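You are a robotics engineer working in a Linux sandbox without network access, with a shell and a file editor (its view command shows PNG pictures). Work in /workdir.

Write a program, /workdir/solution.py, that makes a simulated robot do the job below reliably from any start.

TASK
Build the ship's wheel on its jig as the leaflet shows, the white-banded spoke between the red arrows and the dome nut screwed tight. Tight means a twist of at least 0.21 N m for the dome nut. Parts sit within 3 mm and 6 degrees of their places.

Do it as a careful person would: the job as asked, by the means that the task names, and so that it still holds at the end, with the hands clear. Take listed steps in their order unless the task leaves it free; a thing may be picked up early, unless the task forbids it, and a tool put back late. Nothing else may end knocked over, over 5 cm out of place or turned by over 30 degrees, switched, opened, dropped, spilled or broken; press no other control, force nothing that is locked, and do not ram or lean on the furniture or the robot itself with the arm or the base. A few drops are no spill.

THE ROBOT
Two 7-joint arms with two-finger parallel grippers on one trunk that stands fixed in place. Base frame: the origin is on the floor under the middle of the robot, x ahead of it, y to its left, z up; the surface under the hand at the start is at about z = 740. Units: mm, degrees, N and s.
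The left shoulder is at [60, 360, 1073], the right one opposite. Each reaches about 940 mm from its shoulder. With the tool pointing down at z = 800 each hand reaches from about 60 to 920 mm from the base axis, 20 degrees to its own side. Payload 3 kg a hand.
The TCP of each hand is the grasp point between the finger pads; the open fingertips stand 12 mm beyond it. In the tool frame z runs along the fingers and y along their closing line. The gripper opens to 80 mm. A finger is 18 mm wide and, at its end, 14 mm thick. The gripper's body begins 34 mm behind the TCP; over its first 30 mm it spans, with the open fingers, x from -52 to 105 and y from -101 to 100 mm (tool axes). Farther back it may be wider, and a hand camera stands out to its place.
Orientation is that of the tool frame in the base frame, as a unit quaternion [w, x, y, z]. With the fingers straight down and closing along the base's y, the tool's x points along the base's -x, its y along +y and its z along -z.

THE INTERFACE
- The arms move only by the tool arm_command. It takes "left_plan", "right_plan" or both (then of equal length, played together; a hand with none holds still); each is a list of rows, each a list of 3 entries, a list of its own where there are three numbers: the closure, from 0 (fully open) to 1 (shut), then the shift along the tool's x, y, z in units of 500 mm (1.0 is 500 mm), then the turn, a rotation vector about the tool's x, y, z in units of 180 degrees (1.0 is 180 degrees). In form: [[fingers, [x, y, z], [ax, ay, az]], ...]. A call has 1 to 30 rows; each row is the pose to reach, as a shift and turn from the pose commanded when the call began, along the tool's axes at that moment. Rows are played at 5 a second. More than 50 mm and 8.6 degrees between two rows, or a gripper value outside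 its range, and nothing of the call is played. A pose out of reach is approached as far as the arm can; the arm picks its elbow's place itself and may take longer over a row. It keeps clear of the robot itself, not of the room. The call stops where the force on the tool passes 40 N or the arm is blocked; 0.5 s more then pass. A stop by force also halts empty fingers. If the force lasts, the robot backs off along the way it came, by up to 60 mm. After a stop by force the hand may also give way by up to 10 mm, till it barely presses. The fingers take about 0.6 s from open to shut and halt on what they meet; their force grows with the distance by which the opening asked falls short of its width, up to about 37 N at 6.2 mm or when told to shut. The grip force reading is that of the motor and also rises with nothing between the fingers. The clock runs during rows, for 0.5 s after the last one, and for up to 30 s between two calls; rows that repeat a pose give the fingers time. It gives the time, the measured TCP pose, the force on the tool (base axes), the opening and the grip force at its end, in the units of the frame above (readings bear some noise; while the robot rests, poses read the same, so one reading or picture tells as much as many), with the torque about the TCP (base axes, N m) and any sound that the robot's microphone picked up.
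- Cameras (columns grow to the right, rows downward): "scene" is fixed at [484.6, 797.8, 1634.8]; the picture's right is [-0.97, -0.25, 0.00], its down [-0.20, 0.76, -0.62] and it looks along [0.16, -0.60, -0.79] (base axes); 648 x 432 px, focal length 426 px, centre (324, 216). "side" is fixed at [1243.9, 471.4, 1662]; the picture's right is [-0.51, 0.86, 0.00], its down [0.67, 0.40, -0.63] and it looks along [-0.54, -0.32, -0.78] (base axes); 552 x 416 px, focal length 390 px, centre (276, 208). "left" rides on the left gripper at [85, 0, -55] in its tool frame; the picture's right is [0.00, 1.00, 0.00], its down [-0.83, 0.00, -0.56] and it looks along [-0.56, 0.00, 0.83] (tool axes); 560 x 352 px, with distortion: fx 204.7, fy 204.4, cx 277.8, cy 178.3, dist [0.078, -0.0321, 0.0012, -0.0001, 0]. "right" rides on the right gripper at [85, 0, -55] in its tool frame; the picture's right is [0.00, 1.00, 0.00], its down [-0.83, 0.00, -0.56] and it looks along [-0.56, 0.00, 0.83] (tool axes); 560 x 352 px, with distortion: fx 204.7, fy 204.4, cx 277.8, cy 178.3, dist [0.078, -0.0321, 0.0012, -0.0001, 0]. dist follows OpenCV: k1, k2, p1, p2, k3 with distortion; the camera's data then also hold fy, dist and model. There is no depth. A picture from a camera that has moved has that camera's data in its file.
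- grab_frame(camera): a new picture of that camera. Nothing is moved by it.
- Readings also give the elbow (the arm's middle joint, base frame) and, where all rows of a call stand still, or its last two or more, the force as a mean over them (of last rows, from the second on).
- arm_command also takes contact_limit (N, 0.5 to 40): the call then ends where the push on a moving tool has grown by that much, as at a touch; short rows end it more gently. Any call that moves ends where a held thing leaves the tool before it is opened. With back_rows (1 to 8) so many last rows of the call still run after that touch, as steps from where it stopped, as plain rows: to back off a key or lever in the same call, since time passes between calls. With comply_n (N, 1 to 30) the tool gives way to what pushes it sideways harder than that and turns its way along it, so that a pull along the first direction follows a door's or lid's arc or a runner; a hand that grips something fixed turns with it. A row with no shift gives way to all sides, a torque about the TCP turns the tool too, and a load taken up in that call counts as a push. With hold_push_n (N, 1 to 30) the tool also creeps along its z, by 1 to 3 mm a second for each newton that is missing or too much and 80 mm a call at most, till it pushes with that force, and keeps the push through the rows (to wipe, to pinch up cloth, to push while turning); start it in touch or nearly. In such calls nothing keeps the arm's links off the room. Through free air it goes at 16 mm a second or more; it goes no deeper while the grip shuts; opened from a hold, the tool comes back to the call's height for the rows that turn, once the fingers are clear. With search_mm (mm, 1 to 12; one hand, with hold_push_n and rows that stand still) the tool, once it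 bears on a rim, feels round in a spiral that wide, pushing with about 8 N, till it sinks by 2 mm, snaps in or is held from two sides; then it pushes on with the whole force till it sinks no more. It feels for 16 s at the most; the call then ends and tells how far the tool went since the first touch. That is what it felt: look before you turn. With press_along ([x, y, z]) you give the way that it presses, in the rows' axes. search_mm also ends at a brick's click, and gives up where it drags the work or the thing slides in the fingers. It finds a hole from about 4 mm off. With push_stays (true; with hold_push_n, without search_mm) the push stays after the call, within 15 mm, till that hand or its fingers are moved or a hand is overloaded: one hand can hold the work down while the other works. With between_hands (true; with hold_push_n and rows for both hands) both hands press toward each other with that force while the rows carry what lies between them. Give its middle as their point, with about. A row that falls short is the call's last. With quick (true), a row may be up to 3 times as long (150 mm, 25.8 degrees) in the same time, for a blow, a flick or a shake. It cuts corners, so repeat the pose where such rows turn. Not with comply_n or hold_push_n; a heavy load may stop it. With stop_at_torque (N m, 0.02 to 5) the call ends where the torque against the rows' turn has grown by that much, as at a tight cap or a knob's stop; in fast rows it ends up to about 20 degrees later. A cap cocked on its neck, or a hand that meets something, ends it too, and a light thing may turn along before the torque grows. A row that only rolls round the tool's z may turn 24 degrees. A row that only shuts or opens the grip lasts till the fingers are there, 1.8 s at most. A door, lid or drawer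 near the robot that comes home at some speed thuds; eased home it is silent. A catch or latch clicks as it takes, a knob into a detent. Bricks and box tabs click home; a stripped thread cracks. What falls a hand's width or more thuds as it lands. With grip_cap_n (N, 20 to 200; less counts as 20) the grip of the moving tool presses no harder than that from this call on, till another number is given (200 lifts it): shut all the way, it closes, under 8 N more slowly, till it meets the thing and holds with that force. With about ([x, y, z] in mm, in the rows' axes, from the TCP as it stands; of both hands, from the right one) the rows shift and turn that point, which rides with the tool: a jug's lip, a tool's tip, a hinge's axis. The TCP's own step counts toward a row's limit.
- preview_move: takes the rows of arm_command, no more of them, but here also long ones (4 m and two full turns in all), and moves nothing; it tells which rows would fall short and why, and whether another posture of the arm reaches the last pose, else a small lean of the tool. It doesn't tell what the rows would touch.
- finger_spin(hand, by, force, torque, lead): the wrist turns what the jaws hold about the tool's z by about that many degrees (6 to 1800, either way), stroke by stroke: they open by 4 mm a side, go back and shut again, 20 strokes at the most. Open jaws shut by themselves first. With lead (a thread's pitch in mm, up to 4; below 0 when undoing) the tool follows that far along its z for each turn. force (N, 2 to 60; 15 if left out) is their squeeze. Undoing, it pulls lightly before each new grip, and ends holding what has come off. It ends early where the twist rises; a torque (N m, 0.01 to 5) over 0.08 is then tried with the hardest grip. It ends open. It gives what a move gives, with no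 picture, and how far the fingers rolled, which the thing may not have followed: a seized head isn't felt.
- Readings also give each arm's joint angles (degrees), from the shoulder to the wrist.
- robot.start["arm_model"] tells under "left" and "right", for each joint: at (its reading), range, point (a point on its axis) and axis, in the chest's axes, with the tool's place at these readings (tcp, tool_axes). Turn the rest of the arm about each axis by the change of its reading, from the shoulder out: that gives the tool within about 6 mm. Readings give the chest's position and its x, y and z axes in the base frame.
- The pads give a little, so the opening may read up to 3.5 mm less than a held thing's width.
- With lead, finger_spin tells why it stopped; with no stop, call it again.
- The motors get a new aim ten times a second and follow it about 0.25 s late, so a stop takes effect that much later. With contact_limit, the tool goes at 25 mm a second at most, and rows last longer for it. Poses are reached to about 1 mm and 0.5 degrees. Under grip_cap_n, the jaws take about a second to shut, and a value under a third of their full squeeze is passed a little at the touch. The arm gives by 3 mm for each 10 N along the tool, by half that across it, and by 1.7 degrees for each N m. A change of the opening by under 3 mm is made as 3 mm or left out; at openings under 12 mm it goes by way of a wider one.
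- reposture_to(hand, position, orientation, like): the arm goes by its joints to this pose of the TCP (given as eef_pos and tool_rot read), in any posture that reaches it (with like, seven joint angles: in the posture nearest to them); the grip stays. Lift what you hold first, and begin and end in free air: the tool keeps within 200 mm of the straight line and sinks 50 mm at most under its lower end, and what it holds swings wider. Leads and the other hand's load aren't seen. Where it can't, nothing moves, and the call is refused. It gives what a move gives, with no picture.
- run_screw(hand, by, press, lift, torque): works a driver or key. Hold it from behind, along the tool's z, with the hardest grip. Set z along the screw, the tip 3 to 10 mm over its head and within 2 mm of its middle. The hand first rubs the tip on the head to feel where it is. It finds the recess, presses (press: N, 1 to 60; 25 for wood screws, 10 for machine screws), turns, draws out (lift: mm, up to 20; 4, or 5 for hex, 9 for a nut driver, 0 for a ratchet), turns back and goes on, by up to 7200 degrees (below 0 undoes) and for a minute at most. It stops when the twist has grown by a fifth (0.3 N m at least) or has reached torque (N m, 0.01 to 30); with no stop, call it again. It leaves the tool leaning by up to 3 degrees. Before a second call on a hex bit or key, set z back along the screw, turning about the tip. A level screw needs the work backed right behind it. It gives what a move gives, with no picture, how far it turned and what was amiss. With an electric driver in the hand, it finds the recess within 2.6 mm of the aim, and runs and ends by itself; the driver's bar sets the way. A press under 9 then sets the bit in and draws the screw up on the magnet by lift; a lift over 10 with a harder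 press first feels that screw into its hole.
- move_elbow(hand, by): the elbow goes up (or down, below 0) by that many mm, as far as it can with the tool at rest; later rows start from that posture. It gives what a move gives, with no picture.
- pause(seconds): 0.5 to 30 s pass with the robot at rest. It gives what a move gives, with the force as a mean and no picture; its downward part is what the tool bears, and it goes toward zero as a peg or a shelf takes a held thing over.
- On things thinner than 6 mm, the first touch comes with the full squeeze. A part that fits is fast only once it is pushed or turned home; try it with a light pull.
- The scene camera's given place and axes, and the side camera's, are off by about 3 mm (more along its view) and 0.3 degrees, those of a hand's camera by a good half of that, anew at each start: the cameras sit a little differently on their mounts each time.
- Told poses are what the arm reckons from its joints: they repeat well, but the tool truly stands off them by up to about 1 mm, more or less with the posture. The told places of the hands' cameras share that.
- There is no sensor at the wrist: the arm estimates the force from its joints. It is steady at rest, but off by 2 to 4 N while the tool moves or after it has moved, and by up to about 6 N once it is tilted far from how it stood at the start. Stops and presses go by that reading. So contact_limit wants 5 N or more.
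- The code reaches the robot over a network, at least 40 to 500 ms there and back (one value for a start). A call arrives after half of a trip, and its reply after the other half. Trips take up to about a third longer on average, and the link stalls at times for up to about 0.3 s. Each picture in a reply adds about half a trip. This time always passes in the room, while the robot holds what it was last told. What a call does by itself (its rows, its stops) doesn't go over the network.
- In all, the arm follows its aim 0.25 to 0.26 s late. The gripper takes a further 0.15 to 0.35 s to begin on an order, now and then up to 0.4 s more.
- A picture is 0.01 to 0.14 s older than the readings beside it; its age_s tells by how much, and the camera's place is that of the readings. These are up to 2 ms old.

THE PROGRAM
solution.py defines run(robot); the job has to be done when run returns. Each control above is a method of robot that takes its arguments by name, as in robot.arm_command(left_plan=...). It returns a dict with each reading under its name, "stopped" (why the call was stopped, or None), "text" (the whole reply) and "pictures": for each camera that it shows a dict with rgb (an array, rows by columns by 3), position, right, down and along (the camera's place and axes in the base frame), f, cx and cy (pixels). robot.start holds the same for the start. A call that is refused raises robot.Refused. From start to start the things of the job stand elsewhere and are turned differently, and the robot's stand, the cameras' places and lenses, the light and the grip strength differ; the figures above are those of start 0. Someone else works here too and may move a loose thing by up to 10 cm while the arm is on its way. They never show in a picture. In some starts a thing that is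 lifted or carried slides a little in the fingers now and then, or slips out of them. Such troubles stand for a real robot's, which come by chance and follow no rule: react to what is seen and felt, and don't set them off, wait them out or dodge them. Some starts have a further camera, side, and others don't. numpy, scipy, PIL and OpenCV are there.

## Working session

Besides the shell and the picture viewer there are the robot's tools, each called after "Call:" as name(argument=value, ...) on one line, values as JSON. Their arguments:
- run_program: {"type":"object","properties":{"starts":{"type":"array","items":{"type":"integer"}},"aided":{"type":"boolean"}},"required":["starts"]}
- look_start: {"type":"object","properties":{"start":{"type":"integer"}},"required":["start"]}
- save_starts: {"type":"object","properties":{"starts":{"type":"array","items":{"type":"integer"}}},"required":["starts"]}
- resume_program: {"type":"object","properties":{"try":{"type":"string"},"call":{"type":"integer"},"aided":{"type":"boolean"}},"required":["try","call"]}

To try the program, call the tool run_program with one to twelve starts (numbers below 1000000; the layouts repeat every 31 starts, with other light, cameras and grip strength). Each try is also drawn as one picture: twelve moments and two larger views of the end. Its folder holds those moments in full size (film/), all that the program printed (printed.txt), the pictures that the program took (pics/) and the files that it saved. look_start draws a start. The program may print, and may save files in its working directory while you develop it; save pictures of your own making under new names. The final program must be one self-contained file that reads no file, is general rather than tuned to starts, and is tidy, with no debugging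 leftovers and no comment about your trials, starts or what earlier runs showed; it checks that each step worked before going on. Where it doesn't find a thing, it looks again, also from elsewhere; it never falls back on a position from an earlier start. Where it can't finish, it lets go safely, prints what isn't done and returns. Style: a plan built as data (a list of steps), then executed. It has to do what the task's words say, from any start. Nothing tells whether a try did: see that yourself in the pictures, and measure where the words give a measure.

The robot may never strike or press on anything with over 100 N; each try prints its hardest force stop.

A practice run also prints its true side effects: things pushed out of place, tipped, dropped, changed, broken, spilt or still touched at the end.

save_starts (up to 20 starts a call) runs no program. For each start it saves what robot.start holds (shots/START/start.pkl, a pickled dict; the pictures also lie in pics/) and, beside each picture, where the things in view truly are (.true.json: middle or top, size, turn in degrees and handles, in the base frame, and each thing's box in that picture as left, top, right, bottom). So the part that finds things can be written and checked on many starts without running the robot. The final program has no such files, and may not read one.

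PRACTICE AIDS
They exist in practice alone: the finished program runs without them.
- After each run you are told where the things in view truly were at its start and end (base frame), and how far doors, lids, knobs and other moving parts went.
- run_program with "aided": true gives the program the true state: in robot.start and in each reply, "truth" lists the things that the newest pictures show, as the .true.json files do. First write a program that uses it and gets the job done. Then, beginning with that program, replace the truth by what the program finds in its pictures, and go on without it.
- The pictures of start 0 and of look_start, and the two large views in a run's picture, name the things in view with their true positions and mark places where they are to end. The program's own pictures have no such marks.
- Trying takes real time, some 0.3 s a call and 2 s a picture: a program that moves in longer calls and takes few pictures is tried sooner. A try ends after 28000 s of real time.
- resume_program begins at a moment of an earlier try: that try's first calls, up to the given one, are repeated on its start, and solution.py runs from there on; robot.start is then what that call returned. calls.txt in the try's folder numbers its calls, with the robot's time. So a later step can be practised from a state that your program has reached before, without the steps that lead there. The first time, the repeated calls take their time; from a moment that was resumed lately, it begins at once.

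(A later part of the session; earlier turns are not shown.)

Call:
run_program(starts=[675,676,677,678,679,680,681,682,683,684,685,704])

```text
start 675: the program ran to its end; ended at 941 s after 423 calls; force stops 0; side effects: none; picture: runs/058_start675/film.png
truly, at the start (base frame, mm): wheel hub middle [797.0, -178.0, 758.0], turned 122.0 degrees; wheel spoke middle [730.0, 414.0, 751.0], turned 90.0 degrees; rim segment middle [493.0, -154.0, 750.0], turned -42.0 degrees; wheel spoke middle [591.0, 390.0, 751.0], turned -89.0 degrees; rim segment middle [499.0, -265.0, 750.0], turned 2.0 degrees; king spoke middle [639.0, 414.0, 751.0], turned 90.0 degrees; rim segment middle [578.0, -176.0, 750.0], turned 3.0 degrees; wheel spoke middle [847.0, 330.0, 751.0], turned 104.0 degrees; rim segment middle [576.0, -341.0, 750.0], turned 11.0 degrees; wheel spoke middle [494.0, 391.0, 751.0], turned -80.0 degrees; rim segment middle [639.0, -153.0, 750.0], turned 6.0 degrees; wheel spoke middle [681.0, 394.0, 751.0], turned -91.0 degrees; rim segment middle [700.0, -299.0, 750.0], turned -13.0 degrees; wheel spoke middle [781.0, 330.0, 751.0], turned -93.0 degrees; rim segment middle [702.0, -150.0, 750.0], turned -5.0 degrees; wheel spoke middle [548.0, 414.0, 751.0], turned 90.0 degrees
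truly, at the end (base frame, mm): wheel hub middle [685.0, 70.0, 770.0], turned 180.0 degrees; wheel spoke middle [685.0, 173.0, 763.0], turned 90.0 degrees; rim segment middle [640.0, -38.0, 762.0], turned -112.0 degrees; wheel spoke middle [612.0, -3.0, 763.0], turned -135.0 degrees; rim segment middle [640.0, 178.0, 762.0], turned 113.0 degrees; king spoke middle [789.0, 70.0, 763.0], turned 0.0 degrees; rim segment middle [729.0, 179.0, 762.0], turned 68.0 degrees; wheel spoke middle [612.0, 143.0, 763.0], turned 135.0 degrees; rim segment middle [577.0, 114.0, 762.0], turned 157.0 degrees; wheel spoke middle [685.0, -33.0, 763.0], turned -90.0 degrees; rim segment middle [793.0, 116.0, 762.0], turned 22.0 degrees; wheel spoke middle [581.0, 70.0, 763.0], turned -180.0 degrees; rim segment middle [729.0, -38.0, 762.0], turned -68.0 degrees; wheel spoke middle [758.0, -3.0, 763.0], turned -45.0 degrees; rim segment middle [793.0, 26.0, 762.0], turned -24.0 degrees; wheel spoke middle [758.0, 144.0, 763.0], turned 45.0 degrees

start 676: the program ran to its end; ended at 1054 s after 417 calls; force stops 0; side effects: none; picture: runs/058_start676/film.png
truly, at the start (base frame, mm): wheel hub middle [591.0, -202.0, 758.0], turned 177.0 degrees; wheel spoke middle [585.0, 400.0, 751.0], turned 88.0 degrees; rim segment middle [487.0, -330.0, 750.0], turned -1.0 degrees; wheel spoke middle [450.0, 387.0, 751.0], turned -89.0 degrees; rim segment middle [357.0, -268.0, 750.0], turned 98.0 degrees; king spoke middle [492.0, 403.0, 751.0], turned 90.0 degrees; rim segment middle [390.0, -188.0, 750.0], turned 26.0 degrees; wheel spoke middle [736.0, 437.0, 751.0], turned 107.0 degrees; rim segment middle [617.0, -411.0, 750.0], turned -14.0 degrees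; wheel spoke middle [350.0, 334.0, 751.0], turned -94.0 degrees; rim segment middle [699.0, -186.0, 750.0], turned 81.0 degrees; wheel spoke middle [537.0, 395.0, 751.0], turned -93.0 degrees; rim segment middle [543.0, -312.0, 750.0], turned 0.0 degrees; wheel spoke middle [649.0, 403.0, 751.0], turned -86.0 degrees; rim segment middle [482.0, -202.0, 750.0], turned 8.0 degrees; wheel spoke middle [395.0, 455.0, 751.0], turned 89.0 degrees
truly, at the end (base frame, mm): wheel hub middle [535.0, 70.0, 770.0], turned 180.0 degrees; wheel spoke middle [608.0, -3.0, 763.0], turned -45.0 degrees; rim segment middle [491.0, 178.0, 762.0], turned 112.0 degrees; wheel spoke middle [462.0, -3.0, 763.0], turned -135.0 degrees; rim segment middle [427.0, 25.0, 762.0], turned -157.0 degrees; king spoke middle [639.0, 70.0, 763.0], turned 0.0 degrees; rim segment middle [490.0, -38.0, 762.0], turned -113.0 degrees; wheel spoke middle [609.0, 143.0, 763.0], turned 45.0 degrees; rim segment middle [643.0, 25.0, 762.0], turned -23.0 degrees; wheel spoke middle [535.0, -33.0, 763.0], turned -90.0 degrees; rim segment middle [426.0, 114.0, 762.0], turned 158.0 degrees; wheel spoke middle [431.0, 70.0, 763.0], turned -180.0 degrees; rim segment middle [581.0, 178.0, 762.0], turned 67.0 degrees; wheel spoke middle [462.0, 143.0, 763.0], turned 135.0 degrees; rim segment middle [643.0, 114.0, 762.0], turned 22.0 degrees; wheel spoke middle [536.0, 174.0, 763.0], turned 90.0 degrees
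seat the spoke at 270 degrees: the fingers did not get hold of the spoke

start 677: the program ran to its end; ended at 992 s after 457 calls; force stops 0; side effects: none; picture: runs/058_start677/film.png
truly, at the start (base frame, mm): wheel hub middle [724.0, -128.0, 758.0], turned -5.0 degrees; wheel spoke middle [737.0, 476.0, 751.0], turned 89.0 degrees; rim segment middle [490.0, -111.0, 750.0], turned 6.0 degrees; wheel spoke middle [590.0, 420.0, 751.0], turned -89.0 degrees; rim segment middle [508.0, -269.0, 750.0], turned -58.0 degrees; king spoke middle [640.0, 501.0, 751.0], turned 88.0 degrees; rim segment middle [552.0, -165.0, 750.0], turned -6.0 degrees; wheel spoke middle [853.0, 480.0, 751.0], turned 94.0 degrees; rim segment middle [628.0, -381.0, 750.0], turned -80.0 degrees; wheel spoke middle [498.0, 390.0, 751.0], turned -92.0 degrees; rim segment middle [628.0, -92.0, 750.0], turned -19.0 degrees; wheel spoke middle [689.0, 417.0, 751.0], turned -87.0 degrees; rim segment middle [825.0, -175.0, 750.0], turned 166.0 degrees; wheel spoke middle [776.0, 439.0, 751.0], turned -90.0 degrees; rim segment middle [617.0, -298.0, 750.0], turned 122.0 degrees; wheel spoke middle [547.0, 430.0, 751.0], turned 89.0 degrees
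truly, at the end (base frame, mm): wheel hub middle [685.0, 120.0, 770.0], turned 0.0 degrees; wheel spoke middle [757.0, 193.0, 763.0], turned 45.0 degrees; rim segment middle [729.0, 228.0, 762.0], turned 67.0 degrees; wheel spoke middle [758.0, 47.0, 763.0], turned -45.0 degrees; rim segment middle [639.0, 12.0, 762.0], turned -113.0 degrees; king spoke middle [789.0, 120.0, 763.0], turned 0.0 degrees; rim segment middle [792.0, 165.0, 762.0], turned 23.0 degrees; wheel spoke middle [612.0, 193.0, 763.0], turned 135.0 degrees; rim segment middle [729.0, 11.0, 762.0], turned -67.0 degrees; wheel spoke middle [611.0, 47.0, 763.0], turned -135.0 degrees; rim segment middle [793.0, 76.0, 762.0], turned -23.0 degrees; wheel spoke middle [684.0, 16.0, 763.0], turned -90.0 degrees; rim segment middle [576.0, 75.0, 762.0], turned -158.0 degrees; wheel spoke middle [582.0, 120.0, 763.0], turned -180.0 degrees; rim segment middle [577.0, 164.0, 762.0], turned 158.0 degrees; wheel spoke middle [684.0, 223.0, 763.0], turned 90.0 degrees
seat the white-banded spoke at 0 degrees: the white-banded spoke is no longer where it was
seat the segment at 157.5 degrees: the segment is not seen in its place

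start 678: the program ran to its end; ended at 968 s after 445 calls; force stops 0; side effects: none; picture: runs/058_start678/film.png
truly, at the start (base frame, mm): wheel hub middle [846.0, -92.0, 758.0], turned -88.0 degrees; wheel spoke middle [727.0, 467.0, 751.0], turned 94.0 degrees; rim segment middle [566.0, -122.0, 750.0], turned -159.0 degrees; wheel spoke middle [593.0, 436.0, 751.0], turned -90.0 degrees; rim segment middle [505.0, -218.0, 750.0], turned 103.0 degrees; king spoke middle [638.0, 428.0, 751.0], turned 93.0 degrees; rim segment middle [488.0, 80.0, 750.0], turned 156.0 degrees; wheel spoke middle [823.0, 444.0, 751.0], turned 85.0 degrees; rim segment middle [480.0, -100.0, 750.0], turned -163.0 degrees; wheel spoke middle [502.0, 415.0, 751.0], turned -87.0 degrees; rim segment middle [632.0, -125.0, 750.0], turned -1.0 degrees; wheel spoke middle [684.0, 436.0, 751.0], turned -90.0 degrees; rim segment middle [583.0, -252.0, 750.0], turned 180.0 degrees; wheel spoke middle [775.0, 410.0, 751.0], turned -91.0 degrees; rim segment middle [747.0, -148.0, 750.0], turned -143.0 degrees; wheel spoke middle [551.0, 445.0, 751.0], turned 90.0 degrees
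truly, at the end (base frame, mm): wheel hub middle [685.0, 120.0, 770.0], turned -90.0 degrees; wheel spoke middle [613.0, 193.0, 763.0], turned 135.0 degrees; rim segment middle [731.0, 228.0, 762.0], turned 67.0 degrees; wheel spoke middle [612.0, 46.0, 763.0], turned -135.0 degrees; rim segment middle [577.0, 164.0, 762.0], turned 157.0 degrees; king spoke middle [788.0, 120.0, 763.0], turned 0.0 degrees; rim segment middle [578.0, 74.0, 762.0], turned -158.0 degrees; wheel spoke middle [759.0, 193.0, 763.0], turned 45.0 degrees; rim segment middle [793.0, 74.0, 762.0], turned -22.0 degrees; wheel spoke middle [685.0, 17.0, 763.0], turned -90.0 degrees; rim segment middle [794.0, 165.0, 762.0], turned 22.0 degrees; wheel spoke middle [582.0, 119.0, 763.0], turned -180.0 degrees; rim segment middle [640.0, 11.0, 762.0], turned -111.0 degrees; wheel spoke middle [758.0, 46.0, 763.0], turned -45.0 degrees; rim segment middle [730.0, 11.0, 762.0], turned -68.0 degrees; wheel spoke middle [685.0, 224.0, 763.0], turned 90.0 degrees

start 679: the program ran to its end; ended at 965 s after 410 calls; force stops 0; side effects: none; picture: runs/058_start679/film.png
truly, at the start (base frame, mm): wheel hub middle [688.0, -155.0, 758.0], turned -90.0 degrees; wheel spoke middle [530.0, 464.0, 751.0], turned 90.0 degrees; rim segment middle [326.0, -130.0, 750.0], turned -31.0 degrees; wheel spoke middle [397.0, 450.0, 751.0], turned -91.0 degrees; rim segment middle [506.0, -386.0, 750.0], turned 138.0 degrees; king spoke middle [440.0, 453.0, 751.0], turned 90.0 degrees; rim segment middle [407.0, -375.0, 750.0], turned -123.0 degrees; wheel spoke middle [655.0, 503.0, 751.0], turned 86.0 degrees; rim segment middle [349.0, -289.0, 750.0], turned -80.0 degrees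; wheel spoke middle [305.0, 453.0, 751.0], turned -86.0 degrees; rim segment middle [395.0, -133.0, 750.0], turned -4.0 degrees; wheel spoke middle [481.0, 451.0, 751.0], turned -92.0 degrees; rim segment middle [433.0, -271.0, 750.0], turned 7.0 degrees; wheel spoke middle [596.0, 481.0, 751.0], turned -97.0 degrees; rim segment middle [584.0, -138.0, 750.0], turned -13.0 degrees; wheel spoke middle [348.0, 464.0, 751.0], turned 90.0 degrees
truly, at the end (base frame, mm): wheel hub middle [485.0, 120.0, 770.0], turned -90.0 degrees; wheel spoke middle [485.0, 223.0, 763.0], turned 90.0 degrees; rim segment middle [440.0, 228.0, 762.0], turned 113.0 degrees; wheel spoke middle [381.0, 120.0, 763.0], turned 180.0 degrees; rim segment middle [376.0, 74.0, 762.0], turned -157.0 degrees; king spoke middle [588.0, 120.0, 763.0], turned -1.0 degrees; rim segment middle [440.0, 11.0, 762.0], turned -113.0 degrees; wheel spoke middle [559.0, 193.0, 763.0], turned 45.0 degrees; rim segment middle [529.0, 12.0, 762.0], turned -67.0 degrees; wheel spoke middle [412.0, 193.0, 763.0], turned 135.0 degrees; rim segment middle [377.0, 165.0, 762.0], turned 158.0 degrees; wheel spoke middle [411.0, 47.0, 763.0], turned -135.0 degrees; rim segment middle [593.0, 75.0, 762.0], turned -23.0 degrees; wheel spoke middle [485.0, 17.0, 763.0], turned -90.0 degrees; rim segment middle [530.0, 229.0, 762.0], turned 68.0 degrees; wheel spoke middle [557.0, 47.0, 763.0], turned -45.0 degrees
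seat the spoke at 45 degrees: the spoke is no longer where it was

start 680: the program ran to its end; ended at 940 s after 429 calls; force stops 0; side effects: none; picture: runs/058_start680/film.png
truly, at the start (base frame, mm): wheel hub middle [684.0, -86.0, 758.0], turned 84.0 degrees; wheel spoke middle [578.0, 446.0, 751.0], turned 89.0 degrees; rim segment middle [352.0, -195.0, 750.0], turned -10.0 degrees; wheel spoke middle [443.0, 402.0, 751.0], turned -87.0 degrees; rim segment middle [354.0, -315.0, 750.0], turned -13.0 degrees; king spoke middle [494.0, 408.0, 751.0], turned 88.0 degrees; rim segment middle [462.0, -219.0, 750.0], turned -120.0 degrees; wheel spoke middle [722.0, 363.0, 751.0], turned 93.0 degrees; rim segment middle [549.0, -332.0, 750.0], turned 20.0 degrees; wheel spoke middle [352.0, 430.0, 751.0], turned -95.0 degrees; rim segment middle [642.0, -397.0, 750.0], turned -49.0 degrees; wheel spoke middle [535.0, 409.0, 751.0], turned -91.0 degrees; rim segment middle [432.0, -318.0, 750.0], turned 0.0 degrees; wheel spoke middle [663.0, 324.0, 751.0], turned -87.0 degrees; rim segment middle [554.0, -218.0, 750.0], turned 9.0 degrees; wheel spoke middle [397.0, 414.0, 751.0], turned 90.0 degrees
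truly, at the end (base frame, mm): wheel hub middle [535.0, 70.0, 770.0], turned 90.0 degrees; wheel spoke middle [608.0, 142.0, 763.0], turned 45.0 degrees; rim segment middle [579.0, -38.0, 762.0], turned -68.0 degrees; wheel spoke middle [462.0, -3.0, 763.0], turned -135.0 degrees; rim segment middle [490.0, -38.0, 762.0], turned -113.0 degrees; king spoke middle [638.0, 69.0, 763.0], turned 0.0 degrees; rim segment middle [427.0, 24.0, 762.0], turned -158.0 degrees; wheel spoke middle [608.0, -4.0, 763.0], turned -45.0 degrees; rim segment middle [580.0, 178.0, 762.0], turned 66.0 degrees; wheel spoke middle [462.0, 143.0, 763.0], turned 135.0 degrees; rim segment middle [642.0, 25.0, 762.0], turned -23.0 degrees; wheel spoke middle [432.0, 70.0, 763.0], turned -180.0 degrees; rim segment middle [491.0, 179.0, 762.0], turned 112.0 degrees; wheel spoke middle [535.0, -33.0, 763.0], turned -90.0 degrees; rim segment middle [643.0, 114.0, 762.0], turned 23.0 degrees; wheel spoke middle [536.0, 174.0, 763.0], turned 90.0 degrees
seat the spoke at 135 degrees: the spoke slipped out of the fingers

start 681: the program ran to its end; ended at 914 s after 430 calls; force stops 0; side effects: none; picture: runs/058_start681/film.png
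truly, at the start (base frame, mm): wheel hub middle [708.0, -92.0, 758.0], turned 114.0 degrees; wheel spoke middle [625.0, 430.0, 751.0], turned 88.0 degrees; rim segment middle [400.0, -157.0, 750.0], turned 12.0 degrees; wheel spoke middle [493.0, 436.0, 751.0], turned -90.0 degrees; rim segment middle [406.0, -300.0, 750.0], turned -4.0 degrees; king spoke middle [537.0, 463.0, 751.0], turned 94.0 degrees; rim segment middle [471.0, -122.0, 750.0], turned 2.0 degrees; wheel spoke middle [759.0, 438.0, 751.0], turned 85.0 degrees; rim segment middle [512.0, -265.0, 750.0], turned -6.0 degrees; wheel spoke middle [389.0, 433.0, 751.0], turned -88.0 degrees; rim segment middle [533.0, -133.0, 750.0], turned 10.0 degrees; wheel spoke middle [584.0, 436.0, 751.0], turned -90.0 degrees; rim segment middle [611.0, -381.0, 750.0], turned -68.0 degrees; wheel spoke middle [689.0, 378.0, 751.0], turned -102.0 degrees; rim segment middle [606.0, -156.0, 750.0], turned 158.0 degrees; wheel spoke middle [452.0, 416.0, 751.0], turned 88.0 degrees
truly, at the end (base frame, mm): wheel hub middle [585.0, 120.0, 770.0], turned 90.0 degrees; wheel spoke middle [658.0, 194.0, 763.0], turned 45.0 degrees; rim segment middle [629.0, 229.0, 762.0], turned 68.0 degrees; wheel spoke middle [512.0, 193.0, 763.0], turned 135.0 degrees; rim segment middle [540.0, 12.0, 762.0], turned -113.0 degrees; king spoke middle [688.0, 120.0, 763.0], turned 0.0 degrees; rim segment middle [693.0, 166.0, 762.0], turned 23.0 degrees; wheel spoke middle [584.0, 224.0, 763.0], turned 90.0 degrees; rim segment middle [692.0, 75.0, 762.0], turned -22.0 degrees; wheel spoke middle [481.0, 120.0, 763.0], turned 180.0 degrees; rim segment middle [540.0, 228.0, 762.0], turned 113.0 degrees; wheel spoke middle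 [585.0, 16.0, 763.0], turned -90.0 degrees; rim segment middle [630.0, 11.0, 762.0], turned -68.0 degrees; wheel spoke middle [658.0, 46.0, 763.0], turned -45.0 degrees; rim segment middle [477.0, 165.0, 762.0], turned 157.0 degrees; wheel spoke middle [512.0, 47.0, 763.0], turned -135.0 degrees
seat the spoke at 180 degrees: the spoke is no longer where it was

start 682: the program ran to its end; ended at 1376 s after 526 calls; force stops 0; side effects: none; picture: runs/058_start682/film.png
truly, at the start (base frame, mm): wheel hub middle [791.0, -93.0, 758.0], turned 5.0 degrees; wheel spoke middle [732.0, 451.0, 751.0], turned 89.0 degrees; rim segment middle [502.0, -221.0, 750.0], turned 164.0 degrees; wheel spoke middle [593.0, 386.0, 751.0], turned -94.0 degrees; rim segment middle [623.0, -426.0, 750.0], turned 56.0 degrees; king spoke middle [642.0, 489.0, 751.0], turned 90.0 degrees; rim segment middle [563.0, -112.0, 750.0], turned -3.0 degrees; wheel spoke middle [851.0, 463.0, 751.0], turned -113.0 degrees; rim segment middle [576.0, -231.0, 750.0], turned 11.0 degrees; wheel spoke middle [488.0, 432.0, 751.0], turned -86.0 degrees; rim segment middle [503.0, -29.0, 750.0], turned -11.0 degrees; wheel spoke middle [688.0, 439.0, 751.0], turned -90.0 degrees; rim segment middle [635.0, -270.0, 750.0], turned -4.0 degrees; wheel spoke middle [775.0, 436.0, 751.0], turned -90.0 degrees; rim segment middle [676.0, -155.0, 750.0], turned -2.0 degrees; wheel spoke middle [548.0, 464.0, 751.0], turned 90.0 degrees
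truly, at the end (base frame, mm): wheel hub middle [685.0, 120.0, 770.0], turned 0.0 degrees; wheel spoke middle [612.0, 193.0, 763.0], turned 135.0 degrees; rim segment middle [577.0, 75.0, 762.0], turned -157.0 degrees; wheel spoke middle [581.0, 120.0, 763.0], turned -180.0 degrees; rim segment middle [577.0, 164.0, 762.0], turned 158.0 degrees; king spoke middle [788.0, 120.0, 763.0], turned 0.0 degrees; rim segment middle [729.0, 229.0, 762.0], turned 68.0 degrees; wheel spoke middle [758.0, 194.0, 763.0], turned 45.0 degrees; rim segment middle [640.0, 228.0, 762.0], turned 113.0 degrees; wheel spoke middle [685.0, 16.0, 763.0], turned -90.0 degrees; rim segment middle [793.0, 165.0, 762.0], turned 23.0 degrees; wheel spoke middle [758.0, 47.0, 763.0], turned -45.0 degrees; rim segment middle [641.0, 12.0, 762.0], turned -113.0 degrees; wheel spoke middle [612.0, 47.0, 763.0], turned -135.0 degrees; rim segment middle [793.0, 76.0, 762.0], turned -22.0 degrees; wheel spoke middle [684.0, 224.0, 763.0], turned 90.0 degrees
seat the white-banded spoke at 0 degrees: the white-banded spoke slipped out of the fingers
seat the white-banded spoke at 0 degrees: the fingers did not get hold of the white-banded spoke
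seat the white-banded spoke at 0 degrees: the fingers did not get hold of the white-banded spoke
seat the spoke at 135 degrees: the spoke slipped out of the fingers

start 683: the program ran to its end; ended at 892 s after 414 calls; force stops 0; side effects: none; picture: runs/058_start683/film.png
truly, at the start (base frame, mm): wheel hub middle [677.0, -119.0, 758.0], turned -173.0 degrees; wheel spoke middle [587.0, 451.0, 751.0], turned 89.0 degrees; rim segment middle [335.0, -183.0, 750.0], turned 5.0 degrees; wheel spoke middle [443.0, 386.0, 751.0], turned -90.0 degrees; rim segment middle [406.0, -304.0, 750.0], turned 0.0 degrees; king spoke middle [488.0, 411.0, 751.0], turned 88.0 degrees; rim segment middle [488.0, -168.0, 750.0], turned -5.0 degrees; wheel spoke middle [719.0, 410.0, 751.0], turned 120.0 degrees; rim segment middle [435.0, -440.0, 750.0], turned -152.0 degrees; wheel spoke middle [342.0, 400.0, 751.0], turned -88.0 degrees; rim segment middle [577.0, -243.0, 750.0], turned 53.0 degrees; wheel spoke middle [541.0, 378.0, 751.0], turned -87.0 degrees; rim segment middle [486.0, -306.0, 750.0], turned -3.0 degrees; wheel spoke middle [625.0, 386.0, 751.0], turned -90.0 degrees; rim segment middle [804.0, -205.0, 750.0], turned -51.0 degrees; wheel spoke middle [398.0, 426.0, 751.0], turned 87.0 degrees
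truly, at the end (base frame, mm): wheel hub middle [535.0, 70.0, 770.0], turned 180.0 degrees; wheel spoke middle [608.0, 142.0, 763.0], turned 45.0 degrees; rim segment middle [489.0, 178.0, 762.0], turned 113.0 degrees; wheel spoke middle [461.0, -3.0, 763.0], turned -135.0 degrees; rim segment middle [579.0, 177.0, 762.0], turned 67.0 degrees; king spoke middle [638.0, 70.0, 763.0], turned 0.0 degrees; rim segment middle [643.0, 25.0, 762.0], turned -22.0 degrees; wheel spoke middle [535.0, 173.0, 763.0], turned 90.0 degrees; rim segment middle [489.0, -38.0, 762.0], turned -113.0 degrees; wheel spoke middle [462.0, 143.0, 763.0], turned 135.0 degrees; rim segment middle [427.0, 25.0, 762.0], turned -158.0 degrees; wheel spoke middle [534.0, -33.0, 763.0], turned -90.0 degrees; rim segment middle [643.0, 114.0, 762.0], turned 22.0 degrees; wheel spoke middle [431.0, 70.0, 763.0], turned 180.0 degrees; rim segment middle [579.0, -39.0, 762.0], turned -68.0 degrees; wheel spoke middle [608.0, -4.0, 763.0], turned -45.0 degrees
seat the spoke at 270 degrees: the spoke is no longer where it was

start 684: the program ran to its end; ended at 913 s after 410 calls; force stops 0; side effects: none; picture: runs/058_start684/film.png
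truly, at the start (base frame, mm): wheel hub middle [757.0, -158.0, 758.0], turned 10.0 degrees; wheel spoke middle [681.0, 399.0, 751.0], turned 85.0 degrees; rim segment middle [459.0, -160.0, 750.0], turned -9.0 degrees; wheel spoke middle [543.0, 386.0, 751.0], turned -90.0 degrees; rim segment middle [441.0, -267.0, 750.0], turned -11.0 degrees; king spoke middle [587.0, 396.0, 751.0], turned 90.0 degrees; rim segment middle [529.0, -159.0, 750.0], turned 2.0 degrees; wheel spoke middle [857.0, 340.0, 751.0], turned 125.0 degrees; rim segment middle [504.0, -316.0, 750.0], turned 11.0 degrees; wheel spoke middle [446.0, 287.0, 751.0], turned -84.0 degrees; rim segment middle [588.0, -171.0, 750.0], turned -2.0 degrees; wheel spoke middle [634.0, 386.0, 751.0], turned -90.0 degrees; rim segment middle [589.0, -343.0, 750.0], turned 5.0 degrees; wheel spoke middle [741.0, 377.0, 751.0], turned -88.0 degrees; rim segment middle [656.0, -204.0, 750.0], turned 20.0 degrees; wheel spoke middle [498.0, 414.0, 751.0], turned 90.0 degrees
truly, at the end (base frame, mm): wheel hub middle [635.0, 70.0, 770.0], turned 0.0 degrees; wheel spoke middle [708.0, 144.0, 763.0], turned 45.0 degrees; rim segment middle [742.0, 25.0, 762.0], turned -23.0 degrees; wheel spoke middle [531.0, 69.0, 763.0], turned 180.0 degrees; rim segment middle [680.0, -39.0, 762.0], turned -68.0 degrees; king spoke middle [739.0, 70.0, 763.0], turned 0.0 degrees; rim segment middle [680.0, 179.0, 762.0], turned 68.0 degrees; wheel spoke middle [561.0, 143.0, 763.0], turned 135.0 degrees; rim segment middle [526.0, 25.0, 762.0], turned -158.0 degrees; wheel spoke middle [635.0, -34.0, 763.0], turned -90.0 degrees; rim segment middle [743.0, 116.0, 762.0], turned 23.0 degrees; wheel spoke middle [561.0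, -3.0, 763.0], turned -135.0 degrees; rim segment middle [591.0, 179.0, 762.0], turned 112.0 degrees; wheel spoke middle [708.0, -4.0, 763.0], turned -45.0 degrees; rim segment middle [525.0, 114.0, 762.0], turned 158.0 degrees; wheel spoke middle [635.0, 174.0, 763.0], turned 90.0 degrees

start 685: the program ran to its end; ended at 933 s after 396 calls; force stops 0; side effects: none; picture: runs/058_start685/film.png
truly, at the start (base frame, mm): wheel hub middle [708.0, -45.0, 758.0], turned 150.0 degrees; wheel spoke middle [636.0, 471.0, 751.0], turned 91.0 degrees; rim segment middle [391.0, -156.0, 750.0], turned -3.0 degrees; wheel spoke middle [492.0, 392.0, 751.0], turned -88.0 degrees; rim segment middle [401.0, -285.0, 750.0], turned 7.0 degrees; king spoke middle [537.0, 448.0, 751.0], turned 93.0 degrees; rim segment middle [453.0, -176.0, 750.0], turned -1.0 degrees; wheel spoke middle [731.0, 491.0, 751.0], turned 81.0 degrees; rim segment middle [519.0, -276.0, 750.0], turned 14.0 degrees; wheel spoke middle [387.0, 423.0, 751.0], turned -96.0 degrees; rim segment middle [528.0, -169.0, 750.0], turned -18.0 degrees; wheel spoke middle [584.0, 436.0, 751.0], turned -90.0 degrees; rim segment middle [661.0, -181.0, 750.0], turned -28.0 degrees; wheel spoke middle [675.0, 436.0, 751.0], turned -90.0 degrees; rim segment middle [850.0, -173.0, 750.0], turned 145.0 degrees; wheel spoke middle [446.0, 479.0, 751.0], turned 88.0 degrees
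truly, at the end (base frame, mm): wheel hub middle [585.0, 120.0, 770.0], turned 180.0 degrees; wheel spoke middle [585.0, 224.0, 763.0], turned 90.0 degrees; rim segment middle [540.0, 228.0, 762.0], turned 114.0 degrees; wheel spoke middle [585.0, 17.0, 763.0], turned -90.0 degrees; rim segment middle [541.0, 12.0, 762.0], turned -112.0 degrees; king spoke middle [689.0, 120.0, 763.0], turned 0.0 degrees; rim segment middle [629.0, 228.0, 762.0], turned 67.0 degrees; wheel spoke middle [658.0, 193.0, 763.0], turned 45.0 degrees; rim segment middle [693.0, 75.0, 762.0], turned -22.0 degrees; wheel spoke middle [512.0, 193.0, 763.0], turned 135.0 degrees; rim segment middle [693.0, 165.0, 762.0], turned 23.0 degrees; wheel spoke middle [511.0, 47.0, 763.0], turned -135.0 degrees; rim segment middle [629.0, 12.0, 762.0], turned -68.0 degrees; wheel spoke middle [481.0, 119.0, 763.0], turned -180.0 degrees; rim segment middle [477.0, 75.0, 762.0], turned -158.0 degrees; wheel spoke middle [658.0, 46.0, 763.0], turned -45.0 degrees

start 704: the program ran to its end; ended at 1233 s after 534 calls; force stops 0; side effects: none; picture: runs/058_start704/film.png
truly, at the start (base frame, mm): wheel hub middle [912.0, -220.0, 758.0], turned -104.0 degrees; wheel spoke middle [781.0, 373.0, 751.0], turned 86.0 degrees; rim segment middle [590.0, -402.0, 750.0], turned -102.0 degrees; wheel spoke middle [638.0, 346.0, 751.0], turned -88.0 degrees; rim segment middle [779.0, -144.0, 750.0], turned -177.0 degrees; king spoke middle [687.0, 369.0, 751.0], turned 87.0 degrees; rim segment middle [514.0, -319.0, 750.0], turned 13.0 degrees; wheel spoke middle [881.0, 341.0, 751.0], turned 90.0 degrees; rim segment middle [584.0, -289.0, 750.0], turned 1.0 degrees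; wheel spoke middle [550.0, 368.0, 751.0], turned -86.0 degrees; rim segment middle [586.0, -176.0, 750.0], turned -163.0 degrees; wheel spoke middle [735.0, 398.0, 751.0], turned -90.0 degrees; rim segment middle [685.0, -359.0, 750.0], turned 10.0 degrees; wheel spoke middle [836.0, 359.0, 751.0], turned -91.0 degrees; rim segment middle [673.0, -165.0, 750.0], turned -49.0 degrees; wheel spoke middle [598.0, 414.0, 751.0], turned 90.0 degrees
truly, at the end (base frame, mm): wheel hub middle [735.0, 70.0, 770.0], turned -90.0 degrees; wheel spoke middle [662.0, 143.0, 763.0], turned 135.0 degrees; rim segment middle [690.0, -37.0, 762.0], turned -112.0 degrees; wheel spoke middle [735.0, -32.0, 763.0], turned -90.0 degrees; rim segment middle [627.0, 25.0, 762.0], turned -158.0 degrees; king spoke middle [839.0, 71.0, 763.0], turned 0.0 degrees; rim segment middle [843.0, 26.0, 762.0], turned -22.0 degrees; wheel spoke middle [808.0, -2.0, 763.0], turned -45.0 degrees; rim segment middle [691.0, 178.0, 762.0], turned 113.0 degrees; wheel spoke middle [809.0, 143.0, 763.0], turned 45.0 degrees; rim segment middle [780.0, 178.0, 762.0], turned 67.0 degrees; wheel spoke middle [632.0, 70.0, 763.0], turned -180.0 degrees; rim segment middle [627.0, 114.0, 762.0], turned 158.0 degrees; wheel spoke middle [662.0, -3.0, 763.0], turned -135.0 degrees; rim segment middle [779.0, -37.0, 762.0], turned -68.0 degrees; wheel spoke middle [736.0, 173.0, 763.0], turned 90.0 degrees
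seat the segment at 292.5 degrees: the segment is no longer where it was
```

```bash
cd /workdir; md5sum solution.py final_058.py; wc -l solution.py; ls -d runs/058_* ; ls runs/058_*675*/ ; ls runs/058_*675*/pics | tail -5
```

```text
354dd369ce297394abb09541218665f2  solution.py
354dd369ce297394abb09541218665f2  final_058.py
2014 solution.py
runs/058_start675
runs/058_start676
runs/058_start677
runs/058_start678
runs/058_start679
runs/058_start680
runs/058_start681
runs/058_start682
runs/058_start683
runs/058_start684
runs/058_start685
runs/058_start704
calls.txt
film
film.png
pics
printed.txt
solution.py
469_left.png
471_left.json
471_left.png
473_left.json
473_left.png
```

```bash
cd /workdir; ls runs/058_start675/film; cat > /tmp/mont.py <<'E'
import glob,sys
from PIL import Image, ImageDraw
ds=sorted(glob.glob(sys.argv[1]))
W,H=360,280
cols=4
rows=(len(ds)+cols-1)//cols
M=Image.new('RGB',(W*cols,H*rows))
for i,d in enumerate(ds):
    ps=sorted(glob.glob(d+'/pics/*.png'), key=lambda p:int(p.split('/')[-1].split('_')[0]))
    im=Image.open(ps[-2]).convert('RGB').crop((100,20,460,300))
    ImageDraw.Draw(im).text((4,4),d.split('start')[-1]+' '+ps[-2].split('/')[-1],fill=(255,255,0))
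    M.paste(im,(W*(i%cols),H*(i//cols)))
M.save(sys.argv[2])
E
python3 /tmp/mont.py 'runs/058_*' v/end058.png
```

```text
00_0s.png
01_32s.png
02_65s.png
03_103s.png
04_153s.png
05_200s.png
06_288s.png
07_357s.png
08_498s.png
09_683s.png
10_780s.png
11_941s.png
```

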